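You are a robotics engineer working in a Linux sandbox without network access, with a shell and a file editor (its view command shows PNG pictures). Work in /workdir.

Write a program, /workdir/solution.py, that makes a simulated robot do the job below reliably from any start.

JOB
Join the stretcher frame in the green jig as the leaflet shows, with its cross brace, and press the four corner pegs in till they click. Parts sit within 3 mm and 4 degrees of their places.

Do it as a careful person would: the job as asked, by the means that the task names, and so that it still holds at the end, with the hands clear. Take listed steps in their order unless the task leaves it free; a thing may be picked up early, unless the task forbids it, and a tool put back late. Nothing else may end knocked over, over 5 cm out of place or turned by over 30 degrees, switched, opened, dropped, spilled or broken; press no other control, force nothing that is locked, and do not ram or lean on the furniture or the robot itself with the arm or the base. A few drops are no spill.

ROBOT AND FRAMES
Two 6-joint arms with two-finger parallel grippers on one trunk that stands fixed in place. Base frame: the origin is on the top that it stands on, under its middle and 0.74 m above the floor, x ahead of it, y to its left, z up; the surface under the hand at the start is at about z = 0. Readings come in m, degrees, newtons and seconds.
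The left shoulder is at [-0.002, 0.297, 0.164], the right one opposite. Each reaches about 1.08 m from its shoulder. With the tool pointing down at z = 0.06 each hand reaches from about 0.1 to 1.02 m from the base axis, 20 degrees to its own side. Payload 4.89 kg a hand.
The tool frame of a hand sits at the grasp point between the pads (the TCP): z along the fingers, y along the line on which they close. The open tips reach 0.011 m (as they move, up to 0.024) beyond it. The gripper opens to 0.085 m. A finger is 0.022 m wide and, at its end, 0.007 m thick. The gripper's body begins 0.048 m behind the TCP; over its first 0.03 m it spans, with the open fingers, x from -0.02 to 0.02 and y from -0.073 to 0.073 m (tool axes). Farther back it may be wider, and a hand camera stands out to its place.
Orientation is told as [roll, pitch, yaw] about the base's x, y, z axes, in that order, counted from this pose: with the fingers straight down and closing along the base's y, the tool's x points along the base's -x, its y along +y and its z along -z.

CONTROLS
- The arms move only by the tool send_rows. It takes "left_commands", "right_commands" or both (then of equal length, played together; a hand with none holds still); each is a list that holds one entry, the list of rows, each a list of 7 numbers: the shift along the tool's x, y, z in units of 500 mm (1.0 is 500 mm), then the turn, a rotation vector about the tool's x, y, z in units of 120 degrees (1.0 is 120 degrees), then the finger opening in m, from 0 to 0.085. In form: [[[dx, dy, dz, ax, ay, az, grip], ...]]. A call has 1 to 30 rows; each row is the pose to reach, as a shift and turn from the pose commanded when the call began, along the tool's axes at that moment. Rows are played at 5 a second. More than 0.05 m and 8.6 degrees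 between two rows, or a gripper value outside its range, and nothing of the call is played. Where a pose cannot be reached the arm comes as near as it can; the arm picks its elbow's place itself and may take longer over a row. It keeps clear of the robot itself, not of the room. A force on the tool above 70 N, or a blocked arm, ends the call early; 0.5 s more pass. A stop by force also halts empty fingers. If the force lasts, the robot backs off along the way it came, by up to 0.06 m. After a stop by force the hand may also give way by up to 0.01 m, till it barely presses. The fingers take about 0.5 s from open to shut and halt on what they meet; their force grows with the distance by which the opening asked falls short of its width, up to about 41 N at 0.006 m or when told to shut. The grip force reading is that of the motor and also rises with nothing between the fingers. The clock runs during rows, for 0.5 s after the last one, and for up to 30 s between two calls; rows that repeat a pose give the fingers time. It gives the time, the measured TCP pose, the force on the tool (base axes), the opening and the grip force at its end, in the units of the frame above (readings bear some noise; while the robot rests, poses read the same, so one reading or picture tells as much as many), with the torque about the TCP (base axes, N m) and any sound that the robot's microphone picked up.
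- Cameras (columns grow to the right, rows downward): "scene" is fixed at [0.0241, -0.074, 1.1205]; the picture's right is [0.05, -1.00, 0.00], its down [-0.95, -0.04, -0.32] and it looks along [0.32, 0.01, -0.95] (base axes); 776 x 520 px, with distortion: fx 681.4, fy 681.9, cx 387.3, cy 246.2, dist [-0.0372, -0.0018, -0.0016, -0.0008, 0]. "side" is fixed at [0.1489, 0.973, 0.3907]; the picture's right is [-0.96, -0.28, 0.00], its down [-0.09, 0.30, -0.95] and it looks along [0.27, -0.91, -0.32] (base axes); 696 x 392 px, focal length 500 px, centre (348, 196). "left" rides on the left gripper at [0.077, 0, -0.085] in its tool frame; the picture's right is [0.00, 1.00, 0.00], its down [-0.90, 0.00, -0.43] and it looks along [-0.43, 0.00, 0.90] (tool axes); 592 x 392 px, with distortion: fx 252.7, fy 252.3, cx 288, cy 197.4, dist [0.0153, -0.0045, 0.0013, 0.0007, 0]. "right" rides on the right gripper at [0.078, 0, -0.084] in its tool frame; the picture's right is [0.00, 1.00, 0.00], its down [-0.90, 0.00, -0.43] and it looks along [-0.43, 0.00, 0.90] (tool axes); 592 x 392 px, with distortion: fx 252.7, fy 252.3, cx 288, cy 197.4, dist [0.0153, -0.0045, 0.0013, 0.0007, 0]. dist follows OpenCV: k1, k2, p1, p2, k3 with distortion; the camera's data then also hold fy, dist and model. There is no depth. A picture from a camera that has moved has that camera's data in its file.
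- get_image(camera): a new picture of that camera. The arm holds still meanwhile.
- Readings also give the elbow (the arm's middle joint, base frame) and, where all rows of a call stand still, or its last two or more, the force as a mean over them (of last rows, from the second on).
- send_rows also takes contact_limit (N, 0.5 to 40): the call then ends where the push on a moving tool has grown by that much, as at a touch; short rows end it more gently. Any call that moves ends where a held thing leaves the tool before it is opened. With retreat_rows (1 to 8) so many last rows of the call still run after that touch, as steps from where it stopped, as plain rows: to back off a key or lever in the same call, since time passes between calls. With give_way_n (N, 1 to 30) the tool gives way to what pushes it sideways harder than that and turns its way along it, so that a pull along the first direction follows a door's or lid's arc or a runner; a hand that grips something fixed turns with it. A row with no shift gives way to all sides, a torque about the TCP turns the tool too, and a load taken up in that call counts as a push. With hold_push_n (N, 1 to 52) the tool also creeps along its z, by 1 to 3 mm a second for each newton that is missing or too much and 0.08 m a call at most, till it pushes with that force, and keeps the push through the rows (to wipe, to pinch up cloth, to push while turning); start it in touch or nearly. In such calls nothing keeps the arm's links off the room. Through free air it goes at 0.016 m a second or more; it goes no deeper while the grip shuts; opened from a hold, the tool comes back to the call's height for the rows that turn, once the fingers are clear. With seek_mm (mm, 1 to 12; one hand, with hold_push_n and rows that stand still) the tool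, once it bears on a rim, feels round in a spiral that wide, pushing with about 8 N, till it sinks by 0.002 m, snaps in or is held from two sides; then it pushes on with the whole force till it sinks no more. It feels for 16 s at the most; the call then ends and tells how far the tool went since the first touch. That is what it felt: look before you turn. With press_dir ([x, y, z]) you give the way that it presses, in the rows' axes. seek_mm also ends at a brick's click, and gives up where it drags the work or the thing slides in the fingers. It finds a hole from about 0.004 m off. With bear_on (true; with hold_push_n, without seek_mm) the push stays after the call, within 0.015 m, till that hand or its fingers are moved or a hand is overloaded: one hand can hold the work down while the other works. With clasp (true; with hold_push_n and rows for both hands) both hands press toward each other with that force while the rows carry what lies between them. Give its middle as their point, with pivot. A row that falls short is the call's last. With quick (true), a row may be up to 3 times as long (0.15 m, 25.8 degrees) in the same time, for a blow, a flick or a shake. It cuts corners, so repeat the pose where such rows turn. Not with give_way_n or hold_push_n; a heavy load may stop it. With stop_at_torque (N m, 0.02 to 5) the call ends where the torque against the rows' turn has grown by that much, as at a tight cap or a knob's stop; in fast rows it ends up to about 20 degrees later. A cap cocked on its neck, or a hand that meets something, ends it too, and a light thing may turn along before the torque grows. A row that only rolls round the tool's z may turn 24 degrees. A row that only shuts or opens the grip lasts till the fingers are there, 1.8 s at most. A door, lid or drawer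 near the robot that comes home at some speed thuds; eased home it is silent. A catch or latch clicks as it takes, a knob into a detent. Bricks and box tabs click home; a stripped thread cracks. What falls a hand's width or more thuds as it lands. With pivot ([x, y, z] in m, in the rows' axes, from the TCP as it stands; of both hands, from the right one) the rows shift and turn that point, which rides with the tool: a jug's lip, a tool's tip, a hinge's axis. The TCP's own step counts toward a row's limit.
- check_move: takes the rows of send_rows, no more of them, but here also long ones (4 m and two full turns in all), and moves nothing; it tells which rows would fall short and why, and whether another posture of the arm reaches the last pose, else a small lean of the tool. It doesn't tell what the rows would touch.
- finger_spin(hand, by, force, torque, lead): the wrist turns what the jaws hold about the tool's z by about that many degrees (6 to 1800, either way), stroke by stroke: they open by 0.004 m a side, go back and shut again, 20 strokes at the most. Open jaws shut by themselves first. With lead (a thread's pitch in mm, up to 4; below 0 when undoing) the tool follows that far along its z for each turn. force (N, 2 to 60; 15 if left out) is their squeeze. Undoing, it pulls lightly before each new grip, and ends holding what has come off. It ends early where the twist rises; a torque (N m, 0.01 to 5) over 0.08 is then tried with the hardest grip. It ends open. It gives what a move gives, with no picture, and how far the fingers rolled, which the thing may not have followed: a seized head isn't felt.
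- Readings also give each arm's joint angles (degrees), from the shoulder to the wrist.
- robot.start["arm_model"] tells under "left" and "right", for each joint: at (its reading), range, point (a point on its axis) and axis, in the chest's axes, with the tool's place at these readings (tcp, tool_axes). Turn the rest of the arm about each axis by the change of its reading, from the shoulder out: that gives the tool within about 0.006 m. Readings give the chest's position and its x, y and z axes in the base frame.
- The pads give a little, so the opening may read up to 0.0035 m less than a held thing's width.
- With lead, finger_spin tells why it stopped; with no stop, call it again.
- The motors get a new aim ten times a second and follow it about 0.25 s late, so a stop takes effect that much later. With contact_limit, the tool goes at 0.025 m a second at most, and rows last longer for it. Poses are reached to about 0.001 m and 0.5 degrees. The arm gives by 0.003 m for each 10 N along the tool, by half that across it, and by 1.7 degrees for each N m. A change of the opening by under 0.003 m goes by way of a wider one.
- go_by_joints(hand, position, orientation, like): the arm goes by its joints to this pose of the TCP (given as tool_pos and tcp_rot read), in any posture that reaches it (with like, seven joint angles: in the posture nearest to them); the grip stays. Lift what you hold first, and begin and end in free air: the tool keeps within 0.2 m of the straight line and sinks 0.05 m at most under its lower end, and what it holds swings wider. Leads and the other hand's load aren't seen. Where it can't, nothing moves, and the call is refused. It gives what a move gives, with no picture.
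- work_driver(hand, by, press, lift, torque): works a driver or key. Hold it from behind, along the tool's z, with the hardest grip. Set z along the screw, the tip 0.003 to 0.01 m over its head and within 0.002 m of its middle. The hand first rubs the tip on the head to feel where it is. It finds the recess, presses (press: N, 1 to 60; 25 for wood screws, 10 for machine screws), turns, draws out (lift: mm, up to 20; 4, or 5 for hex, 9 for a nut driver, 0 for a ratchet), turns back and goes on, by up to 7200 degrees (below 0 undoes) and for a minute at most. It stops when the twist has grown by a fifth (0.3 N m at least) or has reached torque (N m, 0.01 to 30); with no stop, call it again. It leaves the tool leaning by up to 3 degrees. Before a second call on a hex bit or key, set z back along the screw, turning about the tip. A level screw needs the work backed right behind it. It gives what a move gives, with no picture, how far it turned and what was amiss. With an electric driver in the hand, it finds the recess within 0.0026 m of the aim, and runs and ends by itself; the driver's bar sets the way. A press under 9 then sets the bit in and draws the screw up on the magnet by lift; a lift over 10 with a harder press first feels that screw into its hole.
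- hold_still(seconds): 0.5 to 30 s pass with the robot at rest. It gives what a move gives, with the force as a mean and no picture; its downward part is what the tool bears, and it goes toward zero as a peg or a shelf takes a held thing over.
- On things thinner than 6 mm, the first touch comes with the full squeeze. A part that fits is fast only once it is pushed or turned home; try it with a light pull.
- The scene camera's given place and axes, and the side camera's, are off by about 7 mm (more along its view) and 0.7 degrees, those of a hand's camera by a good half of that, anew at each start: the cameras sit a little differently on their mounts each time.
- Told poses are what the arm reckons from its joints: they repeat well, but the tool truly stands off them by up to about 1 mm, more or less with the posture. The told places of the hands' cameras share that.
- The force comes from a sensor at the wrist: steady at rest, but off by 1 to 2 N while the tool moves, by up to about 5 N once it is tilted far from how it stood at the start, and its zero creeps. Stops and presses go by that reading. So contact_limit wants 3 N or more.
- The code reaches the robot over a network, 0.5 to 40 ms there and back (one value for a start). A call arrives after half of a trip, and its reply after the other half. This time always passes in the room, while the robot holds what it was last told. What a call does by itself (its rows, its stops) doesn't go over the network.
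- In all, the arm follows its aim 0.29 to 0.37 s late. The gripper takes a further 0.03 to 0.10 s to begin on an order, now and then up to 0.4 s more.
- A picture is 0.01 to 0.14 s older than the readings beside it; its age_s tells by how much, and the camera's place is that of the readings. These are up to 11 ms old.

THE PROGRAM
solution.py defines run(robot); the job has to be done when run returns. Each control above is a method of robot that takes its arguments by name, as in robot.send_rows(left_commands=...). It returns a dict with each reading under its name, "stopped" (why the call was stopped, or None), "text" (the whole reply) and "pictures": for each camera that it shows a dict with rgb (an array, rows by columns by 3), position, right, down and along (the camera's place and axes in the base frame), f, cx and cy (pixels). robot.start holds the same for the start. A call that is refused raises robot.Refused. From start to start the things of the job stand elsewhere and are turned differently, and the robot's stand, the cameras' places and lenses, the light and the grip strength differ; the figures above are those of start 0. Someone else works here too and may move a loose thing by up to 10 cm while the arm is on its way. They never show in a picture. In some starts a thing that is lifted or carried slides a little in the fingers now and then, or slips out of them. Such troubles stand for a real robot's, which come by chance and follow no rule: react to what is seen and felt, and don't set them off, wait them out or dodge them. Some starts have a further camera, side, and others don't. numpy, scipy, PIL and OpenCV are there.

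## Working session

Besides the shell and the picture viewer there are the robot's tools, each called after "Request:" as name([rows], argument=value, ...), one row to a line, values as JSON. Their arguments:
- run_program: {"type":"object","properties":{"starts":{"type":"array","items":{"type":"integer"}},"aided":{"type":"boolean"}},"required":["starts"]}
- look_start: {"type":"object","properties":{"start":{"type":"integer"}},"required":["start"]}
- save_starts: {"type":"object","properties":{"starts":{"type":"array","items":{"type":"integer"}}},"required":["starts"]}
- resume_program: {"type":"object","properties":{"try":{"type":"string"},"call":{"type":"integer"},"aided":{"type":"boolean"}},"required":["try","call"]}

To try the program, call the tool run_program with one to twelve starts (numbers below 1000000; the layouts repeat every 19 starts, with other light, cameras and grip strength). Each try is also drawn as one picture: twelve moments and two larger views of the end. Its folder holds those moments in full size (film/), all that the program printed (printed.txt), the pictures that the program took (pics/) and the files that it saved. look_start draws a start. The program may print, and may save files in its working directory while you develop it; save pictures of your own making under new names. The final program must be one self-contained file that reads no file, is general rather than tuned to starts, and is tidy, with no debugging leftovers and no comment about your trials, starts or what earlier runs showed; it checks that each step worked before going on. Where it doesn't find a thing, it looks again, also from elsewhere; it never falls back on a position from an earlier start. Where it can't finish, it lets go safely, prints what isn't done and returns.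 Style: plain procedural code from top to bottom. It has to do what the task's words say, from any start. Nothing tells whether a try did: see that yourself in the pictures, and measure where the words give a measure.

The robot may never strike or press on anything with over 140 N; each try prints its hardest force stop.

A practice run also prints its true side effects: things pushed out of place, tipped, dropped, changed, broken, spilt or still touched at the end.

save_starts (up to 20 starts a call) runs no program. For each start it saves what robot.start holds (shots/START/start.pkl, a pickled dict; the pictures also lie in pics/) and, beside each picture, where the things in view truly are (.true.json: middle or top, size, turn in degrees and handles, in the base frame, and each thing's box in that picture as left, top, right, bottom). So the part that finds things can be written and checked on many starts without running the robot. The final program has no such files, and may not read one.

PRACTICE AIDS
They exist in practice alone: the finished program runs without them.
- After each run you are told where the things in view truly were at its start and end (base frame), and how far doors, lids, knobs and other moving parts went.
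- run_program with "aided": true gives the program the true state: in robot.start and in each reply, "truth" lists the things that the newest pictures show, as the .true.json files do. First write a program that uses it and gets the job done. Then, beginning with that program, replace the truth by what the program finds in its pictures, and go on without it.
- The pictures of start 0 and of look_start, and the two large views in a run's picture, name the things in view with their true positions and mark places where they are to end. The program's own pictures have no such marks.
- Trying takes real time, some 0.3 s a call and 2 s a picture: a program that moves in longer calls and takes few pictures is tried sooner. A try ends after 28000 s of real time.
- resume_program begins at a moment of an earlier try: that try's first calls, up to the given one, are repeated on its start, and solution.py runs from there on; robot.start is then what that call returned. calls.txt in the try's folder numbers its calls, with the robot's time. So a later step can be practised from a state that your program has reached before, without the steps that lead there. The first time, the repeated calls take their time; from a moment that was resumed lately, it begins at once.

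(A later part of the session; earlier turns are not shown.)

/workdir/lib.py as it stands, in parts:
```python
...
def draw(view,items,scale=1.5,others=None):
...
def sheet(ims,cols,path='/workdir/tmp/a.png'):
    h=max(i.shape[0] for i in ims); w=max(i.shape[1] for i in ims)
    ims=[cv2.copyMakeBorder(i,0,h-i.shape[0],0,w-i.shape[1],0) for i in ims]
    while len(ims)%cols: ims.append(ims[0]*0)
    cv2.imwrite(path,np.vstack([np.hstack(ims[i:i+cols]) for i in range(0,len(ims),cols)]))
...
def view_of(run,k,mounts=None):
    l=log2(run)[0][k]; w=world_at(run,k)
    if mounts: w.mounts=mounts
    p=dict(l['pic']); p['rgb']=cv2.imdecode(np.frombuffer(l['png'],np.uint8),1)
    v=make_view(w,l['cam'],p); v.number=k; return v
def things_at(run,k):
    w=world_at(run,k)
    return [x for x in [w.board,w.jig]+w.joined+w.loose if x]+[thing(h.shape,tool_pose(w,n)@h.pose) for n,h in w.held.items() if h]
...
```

```bash
cd /workdir; grep -v DISAGREES runs/012_start0/printed.txt | cut -c1-330 | head -150; grep DISAGREES runs/012_start0/printed.txt | sed -E 's/\], \[.*\], \[/] ... [/; s/row [0-9, ]+ \(/(/' | cut -c1-330
```

```text
== checkpoint 0 t 641.6 cpu 0 pics 0 joined 4 loose 5 {}
   [654] drag short bar [ 0.4491 -0.3763  0.009 ] [ 0.01   -0.0173  0.    ] right
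   [664] dragged mm [-17.2  10.5  -0.2] deg [ 0. -0.  0.] [-0.5, 1.3, 2.7] t: 664.3
left_tool_pos: [0.3122, 0.1559, 0.2658]
left_tcp_rot: [-25.0, -15.1, 0.1]
left_ft_force: [1.2, -2.0, -2.4]
left_mean force: [1.24, -2.11, -2.6]
left_moment: [0.06, 0.1, 0.04]
left_finger_gap: 0.0852
left_grip_force: 0.0
left_joint angles: [7.8, -39.3, 0.0, 136.2, 115.4, 67.3, 8.3]
left_elbo
== checkpoint 1 t 666.4 cpu 3 pics 2 joined 4 loose 5 {}
   [678] pick short bar [ 0.4591 -0.3923  0.009 ] [ 0. -0. -1.] fit 0.91 right cost 0.1 0.046
   [686] hover 0.89 72 mm [-0.4 -0.2  0. ] deg [ 0. -0. -0.]
== checkpoint 2 t 698.0 cpu 7 pics 5 joined 4 loose 4 {'right': 'short bar'}
   [698] held 5 [0.81 0.52 0.73 0.48] 34 mm [-0.2  0.4  0.3] deg [-0.  -0.5 -0. ]
   [698] meet [0.2875 0.1751 0.1985] [[ 61.  23. 129. 215. 101.  -5.]] [[-16.  18. 120.  35.  55. -17.]]
   [718] held 6 [0.87 0.79 0.79 0.77] 31 mm [ 0.1 -0.3  1.3] deg [ 0.   2.  -0.1]
   [718] taker sees 0.94 42 mm [-0.6  0.5 -0.4] deg [-0.1 -0.1  0.1]
   [722] taker sees 0.91 47 mm [-0.8 -0.4 -1.4] deg [ 0.2  1.1 -0.1]
   [726] forces [3.9, -0.2, 0.7] [-0.3, 1.5, -2.0]
== checkpoint 3 t 736.3 cpu 9 pics 9 joined 4 loose 4 {'left': 'short bar'}
   [736] held 9 [0.73 0.83 0.58 0.65] 37 mm [ 2.3  0.1 -0.4] deg [-0.2 -0.7  0.1]
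   [736] place left [0.111 0.    0.009] cost 0.1 0.046 [[ 28.  -4. 147. 155.  96.  27.]]
   [746] held 10 [0.96 0.88 0.66 0.65] 47 mm [ 0.1 -0.  -0.2] deg [0.  0.1 0.1]
   [746] frame mm [0.2 0.6 0.7] deg [-0.1  0.  -0. ] [[0.75, 41.0], [0.95, 28.0], [0.98, 10.0], [0.92, 27.0], [1.0, 3.0]]
   [746] correction mm [0.6 0.4 0. ] deg [-0.  -0.3  0.1]
   [757] lowered [-0.2 -0.  -0.5] [0.5, -0.8, 2.0] [0.16, 0.13, 0.11] None None
   [772] check 11 short bar 0.93 154 mm [ 0.4  0.3 -0.1] deg [ 0.   0.1 -0.4]
   [772] check 11 short bar 0.84 153 mm [0.6 0.3 0.2] deg [0.2 0.3 0.1]
   [772] check 11 cross brace 0.89 84 mm [ 0.5 -0.3  0.2] deg [ 0.1  0.3 -0.1]
   [772] check 11 long bar 0.87 126 mm [-1.  -0.1  0.3] deg [-0.8  0.3  0. ]
   [772] check 11 long bar 0.91 119 mm [ 1.   0.4 -0.4] deg [ 1.  -0.1 -0.1]
== checkpoint 4 t 771.6 cpu 10 pics 13 joined 5 loose 4 {}
   [791] pick peg [ 0.171  -0.1758  0.016 ] [-0.  0.  1.] fit 0.90 right cost 0.9 0.03
   [808] hover 0.97 28 mm [-0.8 -0.4 -0. ] deg [-0. -0.  0.]
== checkpoint 5 t 818.8 cpu 16 pics 16 joined 5 loose 3 {'right': 'peg'}
   [819] held 16 [0.73 0.45 0.52 0.66] 16 mm [-0.1 -0.1  0.3] deg [  2.6  -1.1 -14.6]
   [819] place right [-0.111  -0.0855  0.018 ] cost 0.1 0.03 [[ 28.  19. 106. 114.  90.  -2.]]
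   [824] held 17 [0.71 0.73 0.73 0.62] 21 mm [-6.2  0.2  5.9] deg [ 0.  18.1 -0.2]
   [824] frame mm [0.  0.9 0.5] deg [-0.  0.  0.] [[0.62, 45.0], [0.99, 9.0], [0.88, 11.0], [0.9, 36.0], [0.98, 29.0], [0.38, 4.0]]
   [824] correction mm [14.  -0.2 -3. ] deg [  0.1 -17.6   0.1]
   [828] held 18 [0.51 0.42 0.44 0.4 ] 20 mm [-0.  0. -0.] deg [-0. -0. -0.]
   [828] frame mm [-0.3  0.8  0.1] deg [-0.1 -0.1 -0.1] [[0.75, 44.0], [0.43, 1.0], [0.73, 31.0], [0.97, 33.0], [0.95, 41.0], [0.99, 10.0]]
   [828] correction mm [ 0.8 -0.9  0.3] deg [-0.1 -0.2  0.3]
   [839] lowered [0.  0.2 1.4] [0.3, 0.4, 0.7] [-0.02, -0.03, 0.0] stopped in row 10 (right hand): the force on the tool changed by as much as was asked; the commanded pose now lies on the row's line, as far along as the tool got None
   [850] lowered [ 0.8  0.3 13. ] [-0.1, 0.2, -0.1] [-0.04, -0.03, 0.0] stopped in row 8 (right hand): the force on the tool changed by as much as was asked; the commanded pose now lies on the row's line, as far along as the tool got None
   [853] lowered [0.1 0.3 8. ] [-0.9, -0.5, 2.0] [0.05, -0.05, 0.0] stopped in row 8 (right hand): the force on the tool changed by as much as was asked; the commanded pose now lies on the row's line, as far along as the tool got snap
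   [864] check 19 peg 0.99 48 mm [-0.6  0.1 -0.4] deg [-0.3  0.8  0.1]
   [864] check 19 short bar 0.94 140 mm [ 0.3  0.2 -0.3] deg [-0.2 -0.1 -0. ]
   [864] check 19 short bar 0.92 119 mm [ 0.8  0.3 -0.1] deg [0.1 0.2 0.1]
   [864] check 19 cross brace 0.91 99 mm [ 0.3 -0.   0.1] deg [ 1.1 -0.3 -0.2]
   [864] check 19 long bar 0.92 123 mm [-0.   0.  -0.1] deg [-0.8 -0.5  0.2]
   [864] check 19 long bar 0.85 120 mm [-0.1  0.3  0.3] deg [ 0.4  0.8 -0.1]
== checkpoint 6 t 864.5 cpu 18 pics 21 joined 6 loose 3 {}
   [878] pick peg [ 0.1739 -0.2553  0.016 ] [-0. -0.  1.] fit 0.88 left cost 2.3 0.03
   [894] hover 0.89 35 mm [-0.1  0.4 -0. ] deg [-0. -0.  0.]
== checkpoint 7 t 905.4 cpu 22 pics 24 joined 6 loose 2 {'left': 'peg'}
   [905] held 24 [0.88 0.56 0.47 0.8 ] 20 mm [-0.1 -0.1  0.4] deg [  0.1  -0.8 -28.5]
   [905] place left [0.111  0.0855 0.018 ] cost 0.0 0.03 [[ 27. -11. 142. 131.  90.  -1.]]
   [912] held 25 [0.63 0.63 0.61 0.48] 22 mm [-0.3 -0.1  0.3] deg [ 0.  -0.5 -1.3]
   [912] frame mm [0.8 0.1 0.5] deg [-0.  -0.   0.1] [[0.6, 57.0], [0.81, 53.0], [1.0, 2.0], [0.86, 11.0], [0.93, 3.0], [0.87, 25.0], [0.0, 0.0]]
   [912] correction mm [ 0.7 -0.2 -0.3] deg [-0.1  0.3  1.4]
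   [922] lowered [0.4 0.  2.4] [1.5, -0.2, -0.7] [0.04, 0.09, 0.08] stopped in row 9 (left hand): the force on the tool changed by as much as was asked; the commanded pose now lies on the row's line, as far along as the tool got None
   [933] lowered [ 0.6 -0.2  7.9] [0.8, 0.0, 1.1] [0.03, 0.07, 0.07] stopped in row 9 (left hand): the force on the tool changed by as much as was asked; the commanded pose now lies on the row's line, as far along as the tool got snap
   [949] check 26 peg 0.99 48 mm [ 0.2  0.5 -0.3] deg [ 0.  -0.6  0. ]
   [949] check 26 peg 0.95 48 mm [-0.3  0.3  0.6] deg [-0.5  0.7 -0. ]
   [949] check 26 short bar 0.95 128 mm [0.7 0.4 0.1] deg [-0.1 -0.1 -0.2]
   [949] check 26 short bar 0.92 140 mm [ 0.7  0.4 -0.1] deg [ 0.2  0.  -0.2]
   [949] check 26 cross brace 0.90 89 mm [ 0.3 -0.2 -0.1] deg [-0.3 -0.  -0.3]
   [949] check 26 long bar 0.94 118 mm [-0.2  0.  -0. ] deg [-0.8  0.  -0.1]
   [949] check 26 long bar 0.92 151 mm [-0.4  0.1 -0.1] deg [-0.8  0.2 -0.1]
== checkpoint 8 t 949.4 cpu 24 pics 28 joined 7 loose 2 {}
   [963] pick peg [ 0.5358 -0.336   0.016 ] [-0. -0.  1.] fit 0.90 right cost 0.0 0.03
Setback: there is no clear way for the right arm.
== checkpoint 9 t 984.2 cpu 27 pics 30 joined 7 loose 2 {}
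PLAY right 29 short by [0.0042 0.3316] joints [-8.2, -12.0, 0.0, 103.6, 91.8, 90.1, -0.3] other [98.  2. 21. 24. 90.  0.] 
   t: 994.3 | left_tool_pos: [-0.1113, 0.1671, 0.7048] | left_tcp_rot: [0.1, 0.2, -98.0] | left_ft_force: [0.5, -0.5, -0.3] | left_mean force: [0.54, -0.29, -0.25] | left_moment: [0.08, 0.09, 0.06] | left_finger_gap: 0.0852 | left_grip_force: 0.0 | left_joint angles: [98.2, 2.3, 0.0, 21.6, 23.7, 90.1, 0.2] | left_elbow: [0.0509,
PLAY right 29 short by [0.0055 0.4472] joints [97.0, 3.0, 0.0, 19.8, 22.8, 89.8, -0.7] other [98.  2. 21. 24. 90.  0.] 
   t: 1003.7 | left_tool_pos: [-0.1114, 0.1671, 0.7048] | left_tcp_rot: [0.1, 0.2, -98.0] | left_ft_force: [0.3, 0.1, -0.6] | left_mean force: [0.33, 0.0, -0.85] | left_moment: [-0.05, 0.05, 0.06] | left_finger_gap: 0.0852 | left_grip_force: 0.0 | left_joint angles: [98.2, 2.3, 0.0, 21.6, 23.7, 90.1, 0.3] | left_elbow: [0.0509, 
real 593 {'check_move': (111, 161), 'send_rows': (140, 372), 'get_image': (30, 31), 'hold_still': (1, 1)} 20:11:12
cpu 28.822033483 pics 30
Traceback (most recent call last):
  File "solution.py", line 1904, in run
    try: _run(_Timed(robot))
         ~~~~^^^^^^^^^^^^^^^
  File "solution.py", line 1820, in run
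    take_next_step(world, next_shape(world))
    ~~~~~~~~~~~~~~^^^^^^^^^^^^^^^^^^^^^^^^^^
  File "solution.py", line 1796, in take_next_step
    return fetch_part(world, shape, seats, places)
  File "solution.py", line 1777, in fetch_part
    part = look_closely(world, min(wanted, key=lambda part: part.tries - 100 * lies_in_the_jig(world, part)
  File "solution.py", line 1202, in look_closely
    views.append(look_at(world, part_points(old), 0.17 if shape is PEG else 0.2, views))
                 ~~~~~~~^^^^^^^^^^^^^^^^^^^^^^^^^^^^^^^^^^^^^^^^^^^^^^^^^^^^^^^^^^^^^^^
  File "solution.py", line 850, in look_at
    travel(world, hand, tool)
    ~~~~~~^^^^^^^^^^^^^^^^^^^
  File "solution.py", line 566, in travel
    route = find_route(world, hand, postures[0])
  File "solution.py", line 532, in find_route
    if robot_agrees(world, hand, arm_links(hand, postures)[0]):
       ~~~~~~~~~~~~^^^^^^^^^^^^^^^^^^^^^^^^^^^^^^^^^^^^^^^^^^^
  File "solution.py", line 1890, in robot_agrees
    if len(_DIS)>_MAXDIS: raise RuntimeError('too many')
                          ^^^^^^^^^^^^^^^^^^^^^^^^^^^^^^
RuntimeError: too many
   [973] ROBOT DISAGREES right [[98.0, 2.0, 23.0, 24.0, 90.0, -0.0] ... [-6.0, 7.0, 120.0, 127.0, 90.0, 7.0]] [ -8. -12. 104.  92.  90.  -0.] right hand would fall short: (row 4: the arm would meet the robot's body; short by 0.009 m and 1.0 degrees; another posture of the arm reaches the last pose)
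   [973] ROBOT DISAGREES right [[98.0, 2.0, 23.0, 24.0, 90.0, -0.0] ... [-6.0, 7.0, 120.0, 127.0, 90.0, 7.0]] [ -8. -12. 104.  92.  90.  -0.] right hand would fall short: (row 5: the arm would meet the robot's body; short by 0.023 m and 2.0 degrees; another posture of the arm reaches the last pose)
   [973] ROBOT DISAGREES right [[98.0, 2.0, 23.0, 24.0, 90.0, -0.0] ... [-6.0, 7.0, 120.0, 127.0, 90.0, 7.0]] [ -8. -12. 104.  92.  90.  -0.] right hand would fall short: (row 4: the arm would meet the robot's body; short by 0.011 m and 1.0 degrees; another posture of the arm reaches the last pose)
   [973] ROBOT DISAGREES right [[98.0, 2.0, 23.0, 24.0, 90.0, -0.0] ... [-6.0, 7.0, 120.0, 127.0, 90.0, 7.0]] [ -8. -12. 104.  92.  90.  -0.] right hand would fall short: (row 4: the arm would meet the robot's body; short by 0.007 m and 1.0 degrees; another posture of the arm reaches the last pose)
   [982] ROBOT DISAGREES right [[98.0, 2.0, 23.0, 24.0, 90.0, -0.0] ... [-6.0, 7.0, 120.0, 127.0, 90.0, 7.0]] [98.  2. 21. 24. 90.  0.] right hand would fall short: (row 4: the arm would meet the robot's body; short by 0.009 m and 1.0 degrees; another posture of the arm reaches the last pose)
   [982] ROBOT DISAGREES right [[98.0, 2.0, 23.0, 24.0, 90.0, -0.0] ... [-6.0, 7.0, 120.0, 127.0, 90.0, 7.0]] [98.  2. 21. 24. 90.  0.] right hand would fall short: (row 5: the arm would meet the robot's body; short by 0.023 m and 2.0 degrees; another posture of the arm reaches the last pose)
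   [982] ROBOT DISAGREES right [[98.0, 2.0, 23.0, 24.0, 90.0, -0.0] ... [-6.0, 7.0, 120.0, 127.0, 90.0, 7.0]] [98.  2. 21. 24. 90.  0.] right hand would fall short: (row 4: the arm would meet the robot's body; short by 0.011 m and 1.0 degrees; another posture of the arm reaches the last pose)
   [982] ROBOT DISAGREES right [[98.0, 2.0, 23.0, 24.0, 90.0, -0.0] ... [-6.0, 7.0, 120.0, 127.0, 90.0, 7.0]] [98.  2. 21. 24. 90.  0.] right hand would fall short: (row 4: the arm would meet the robot's body; short by 0.007 m and 1.0 degrees; another posture of the arm reaches the last pose)
   [984] ROBOT DISAGREES left [[98.0, 2.0, 21.0, 24.0, 90.0, 0.0] ... [67.0, 55.0, 43.0, 98.0, 90.0, -98.0]] [98.  2. 23. 24. 90. -0.] left hand would fall short: (row 4: the arm would meet the robot's body; short by 0.036 m and 2.0 degrees; another posture of the arm reaches the last pose)
   [984] ROBOT DISAGREES left [[98.0, 2.0, 21.0, 24.0, 90.0, 0.0] ... [67.0, 55.0, 43.0, 98.0, 90.0, -98.0]] [98.  2. 23. 24. 90. -0.] left hand would fall short: (row 4: the arm would meet the robot's body; short by 0.036 m and 3.0 degrees; another posture of the arm reaches the last pose)
   [984] ROBOT DISAGREES left [[98.0, 2.0, 21.0, 24.0, 90.0, 0.0] ... [67.0, 55.0, 43.0, 98.0, 90.0, -98.0]] [98.  2. 23. 24. 90. -0.] left hand would fall short: (row 3: the arm would meet the robot's body; short by 0.014 m and 0.0 degrees; another posture of the arm reaches the last pose)
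   [984] ROBOT DISAGREES left [[98.0, 2.0, 21.0, 24.0, 90.0, 0.0] ... [67.0, 55.0, 43.0, 98.0, 90.0, -98.0]] [98.  2. 23. 24. 90. -0.] left hand would fall short: (row 3: the arm would meet the robot's body; short by 0.027 m and 1.0 degrees; another posture of the arm reaches the last pose)
   [986] ROBOT DISAGREES left [[98.0, 2.0, 21.0, 24.0, 90.0, 0.0] ... [67.0, 55.0, 43.0, 98.0, 90.0, -98.0]] [98.  2. 23. 24. 90. -0.] left hand would fall short: (row 4: the arm would meet the robot's body; short by 0.036 m and 2.0 degrees; another posture of the arm reaches the last pose)
   [986] ROBOT DISAGREES left [[98.0, 2.0, 21.0, 24.0, 90.0, 0.0] ... [67.0, 55.0, 43.0, 98.0, 90.0, -98.0]] [98.  2. 23. 24. 90. -0.] left hand would fall short: (row 4: the arm would meet the robot's body; short by 0.036 m and 3.0 degrees; another posture of the arm reaches the last pose)
   [986] ROBOT DISAGREES left [[98.0, 2.0, 21.0, 24.0, 90.0, 0.0] ... [67.0, 55.0, 43.0, 98.0, 90.0, -98.0]] [98.  2. 23. 24. 90. -0.] left hand would fall short: (row 3: the arm would meet the robot's body; short by 0.014 m and 0.0 degrees; another posture of the arm reaches the last pose)
   [986] ROBOT DISAGREES left [[98.0, 2.0, 21.0, 24.0, 90.0, 0.0] ... [67.0, 55.0, 43.0, 98.0, 90.0, -98.0]] [98.  2. 23. 24. 90. -0.] left hand would fall short: (row 3: the arm would meet the robot's body; short by 0.027 m and 1.0 degrees; another posture of the arm reaches the last pose)
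   [986] ROBOT DISAGREES left [[98.0, 2.0, 21.0, 24.0, 90.0, 0.0] ... [67.0, 54.0, 47.0, 107.0, 104.0, 66.0]] [98.  2. 23. 24. 90. -0.] left hand would fall short: (row 3: the arm would meet the robot's body; short by 0.048 m and 6.0 degrees; another posture of the arm reaches the last pose)
   [986] ROBOT DISAGREES left [[98.0, 2.0, 21.0, 24.0, 90.0, 0.0] ... [67.0, 54.0, 47.0, 107.0, 104.0, 66.0]] [98.  2. 23. 24. 90. -0.] left hand would fall short: (row 3: the arm would meet the robot's body; short by 0.057 m and 6.0 degrees; another posture of the arm reaches the last pose)
   [986] ROBOT DISAGREES left [[98.0, 2.0, 21.0, 24.0, 90.0, 0.0] ... [67.0, 54.0, 47.0, 107.0, 104.0, 66.0]] [98.  2. 23. 24. 90. -0.] left hand would fall short: (row 3: the arm would meet the robot's body; short by 0.042 m and 6.0 degrees; another posture of the arm reaches the last pose)
   [986] ROBOT DISAGREES left [[98.0, 2.0, 21.0, 24.0, 90.0, 0.0] ... [67.0, 54.0, 47.0, 107.0, 104.0, 66.0]] [98.  2. 23. 24. 90. -0.] left hand would fall short: (row 3: the arm would meet the robot's body; short by 0.024 m and 3.0 degrees; another posture of the arm reaches the last pose)
   [1005] ROBOT DISAGREES left [[98.0, 2.0, 21.0, 24.0, 90.0, 0.0] ... [67.0, 54.0, 47.0, 107.0, 104.0, 66.0]] [98.  2. 21. 24. 90. -0.] left hand would fall short: (row 3: the arm would meet the robot's body; short by 0.048 m and 6.0 degrees; another posture of the arm reaches the last pose)
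   [1005] ROBOT DISAGREES left [[98.0, 2.0, 21.0, 24.0, 90.0, 0.0] ... [67.0, 54.0, 47.0, 107.0, 104.0, 66.0]] [98.  2. 21. 24. 90. -0.] left hand would fall short: (row 3: the arm would meet the robot's body; short by 0.057 m and 6.0 degrees; another posture of the arm reaches the last pose)
   [1005] ROBOT DISAGREES left [[98.0, 2.0, 21.0, 24.0, 90.0, 0.0] ... [67.0, 54.0, 47.0, 107.0, 104.0, 66.0]] [98.  2. 21. 24. 90. -0.] left hand would fall short: (row 3: the arm would meet the robot's body; short by 0.042 m and 6.0 degrees; another posture of the arm reaches the last pose)
   [1005] ROBOT DISAGREES left [[98.0, 2.0, 21.0, 24.0, 90.0, 0.0] ... [67.0, 54.0, 47.0, 107.0, 104.0, 66.0]] [98.  2. 21. 24. 90. -0.] left hand would fall short: (row 3: the arm would meet the robot's body; short by 0.024 m and 3.0 degrees; another posture of the arm reaches the last pose)
   [1005] ROBOT DISAGREES left [[98.0, 2.0, 21.0, 24.0, 90.0, 0.0] ... [66.0, 51.0, 53.0, 117.0, 99.0, 35.0]] [98.  2. 21. 24. 90. -0.] left hand would fall short: (row 3: the arm would meet the robot's body; short by 0.036 m and 3.0 degrees; another posture of the arm reaches the last pose)
   [1005] ROBOT DISAGREES left [[98.0, 2.0, 21.0, 24.0, 90.0, 0.0] ... [66.0, 51.0, 53.0, 117.0, 99.0, 35.0]] [98.  2. 21. 24. 90. -0.] left hand would fall short: (row 3: the arm would meet the robot's body; short by 0.043 m and 4.0 degrees; another posture of the arm reaches the last pose)
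   [1005] ROBOT DISAGREES left [[98.0, 2.0, 21.0, 24.0, 90.0, 0.0] ... [66.0, 51.0, 53.0, 117.0, 99.0, 35.0]] [98.  2. 21. 24. 90. -0.] left hand would fall short: (row 3: the arm would meet the robot's body; short by 0.043 m and 5.0 degrees; another posture of the arm reaches the last pose)
   [1005] ROBOT DISAGREES left [[98.0, 2.0, 21.0, 24.0, 90.0, 0.0] ... [66.0, 51.0, 53.0, 117.0, 99.0, 35.0]] [98.  2. 21. 24. 90. -0.] left hand would fall short: (row 3: the arm would meet the robot's body; short by 0.017 m and 2.0 degrees; another posture of the arm reaches the last pose)
   [1014] ROBOT DISAGREES left [[98.0, 2.0, 21.0, 24.0, 90.0, 0.0] ... [66.0, 51.0, 53.0, 117.0, 99.0, 35.0]] [ -8. -12. 104.  92.  90.   0.] left hand would fall short: (row 4: the arm would meet the robot's body; short by 0.018 m and 3.0 degrees; another posture of the arm reaches the last pose)
   [1022] ROBOT DISAGREES left [[98.0, 2.0, 21.0, 24.0, 90.0, 0.0] ... [66.0, 51.0, 53.0, 117.0, 99.0, 35.0]] [98.  2. 23. 24. 90.  0.] left hand would fall short: (row 3: the arm would meet the robot's body; short by 0.036 m and 3.0 degrees; another posture of the arm reaches the last pose)
   [1022] ROBOT DISAGREES left [[98.0, 2.0, 21.0, 24.0, 90.0, 0.0] ... [66.0, 51.0, 53.0, 117.0, 99.0, 35.0]] [98.  2. 23. 24. 90.  0.] left hand would fall short: (row 3: the arm would meet the robot's body; short by 0.043 m and 4.0 degrees; another posture of the arm reaches the last pose)
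```

```bash
cd /workdir; python - <<'EOF'
from lib import *
run='012_start0'; ims=[]
for k in (16,17,18,24,25):
    v=view_of(run,k); a=draw(v,[],4); b=draw(v,things_at(run,k)[-1:],4,[])
    ims+= [np.vstack([a[500:1200,950:1370],b[500:1200,950:1370]])]
sheet(ims,5)
EOF
```

```text
(no output)
```

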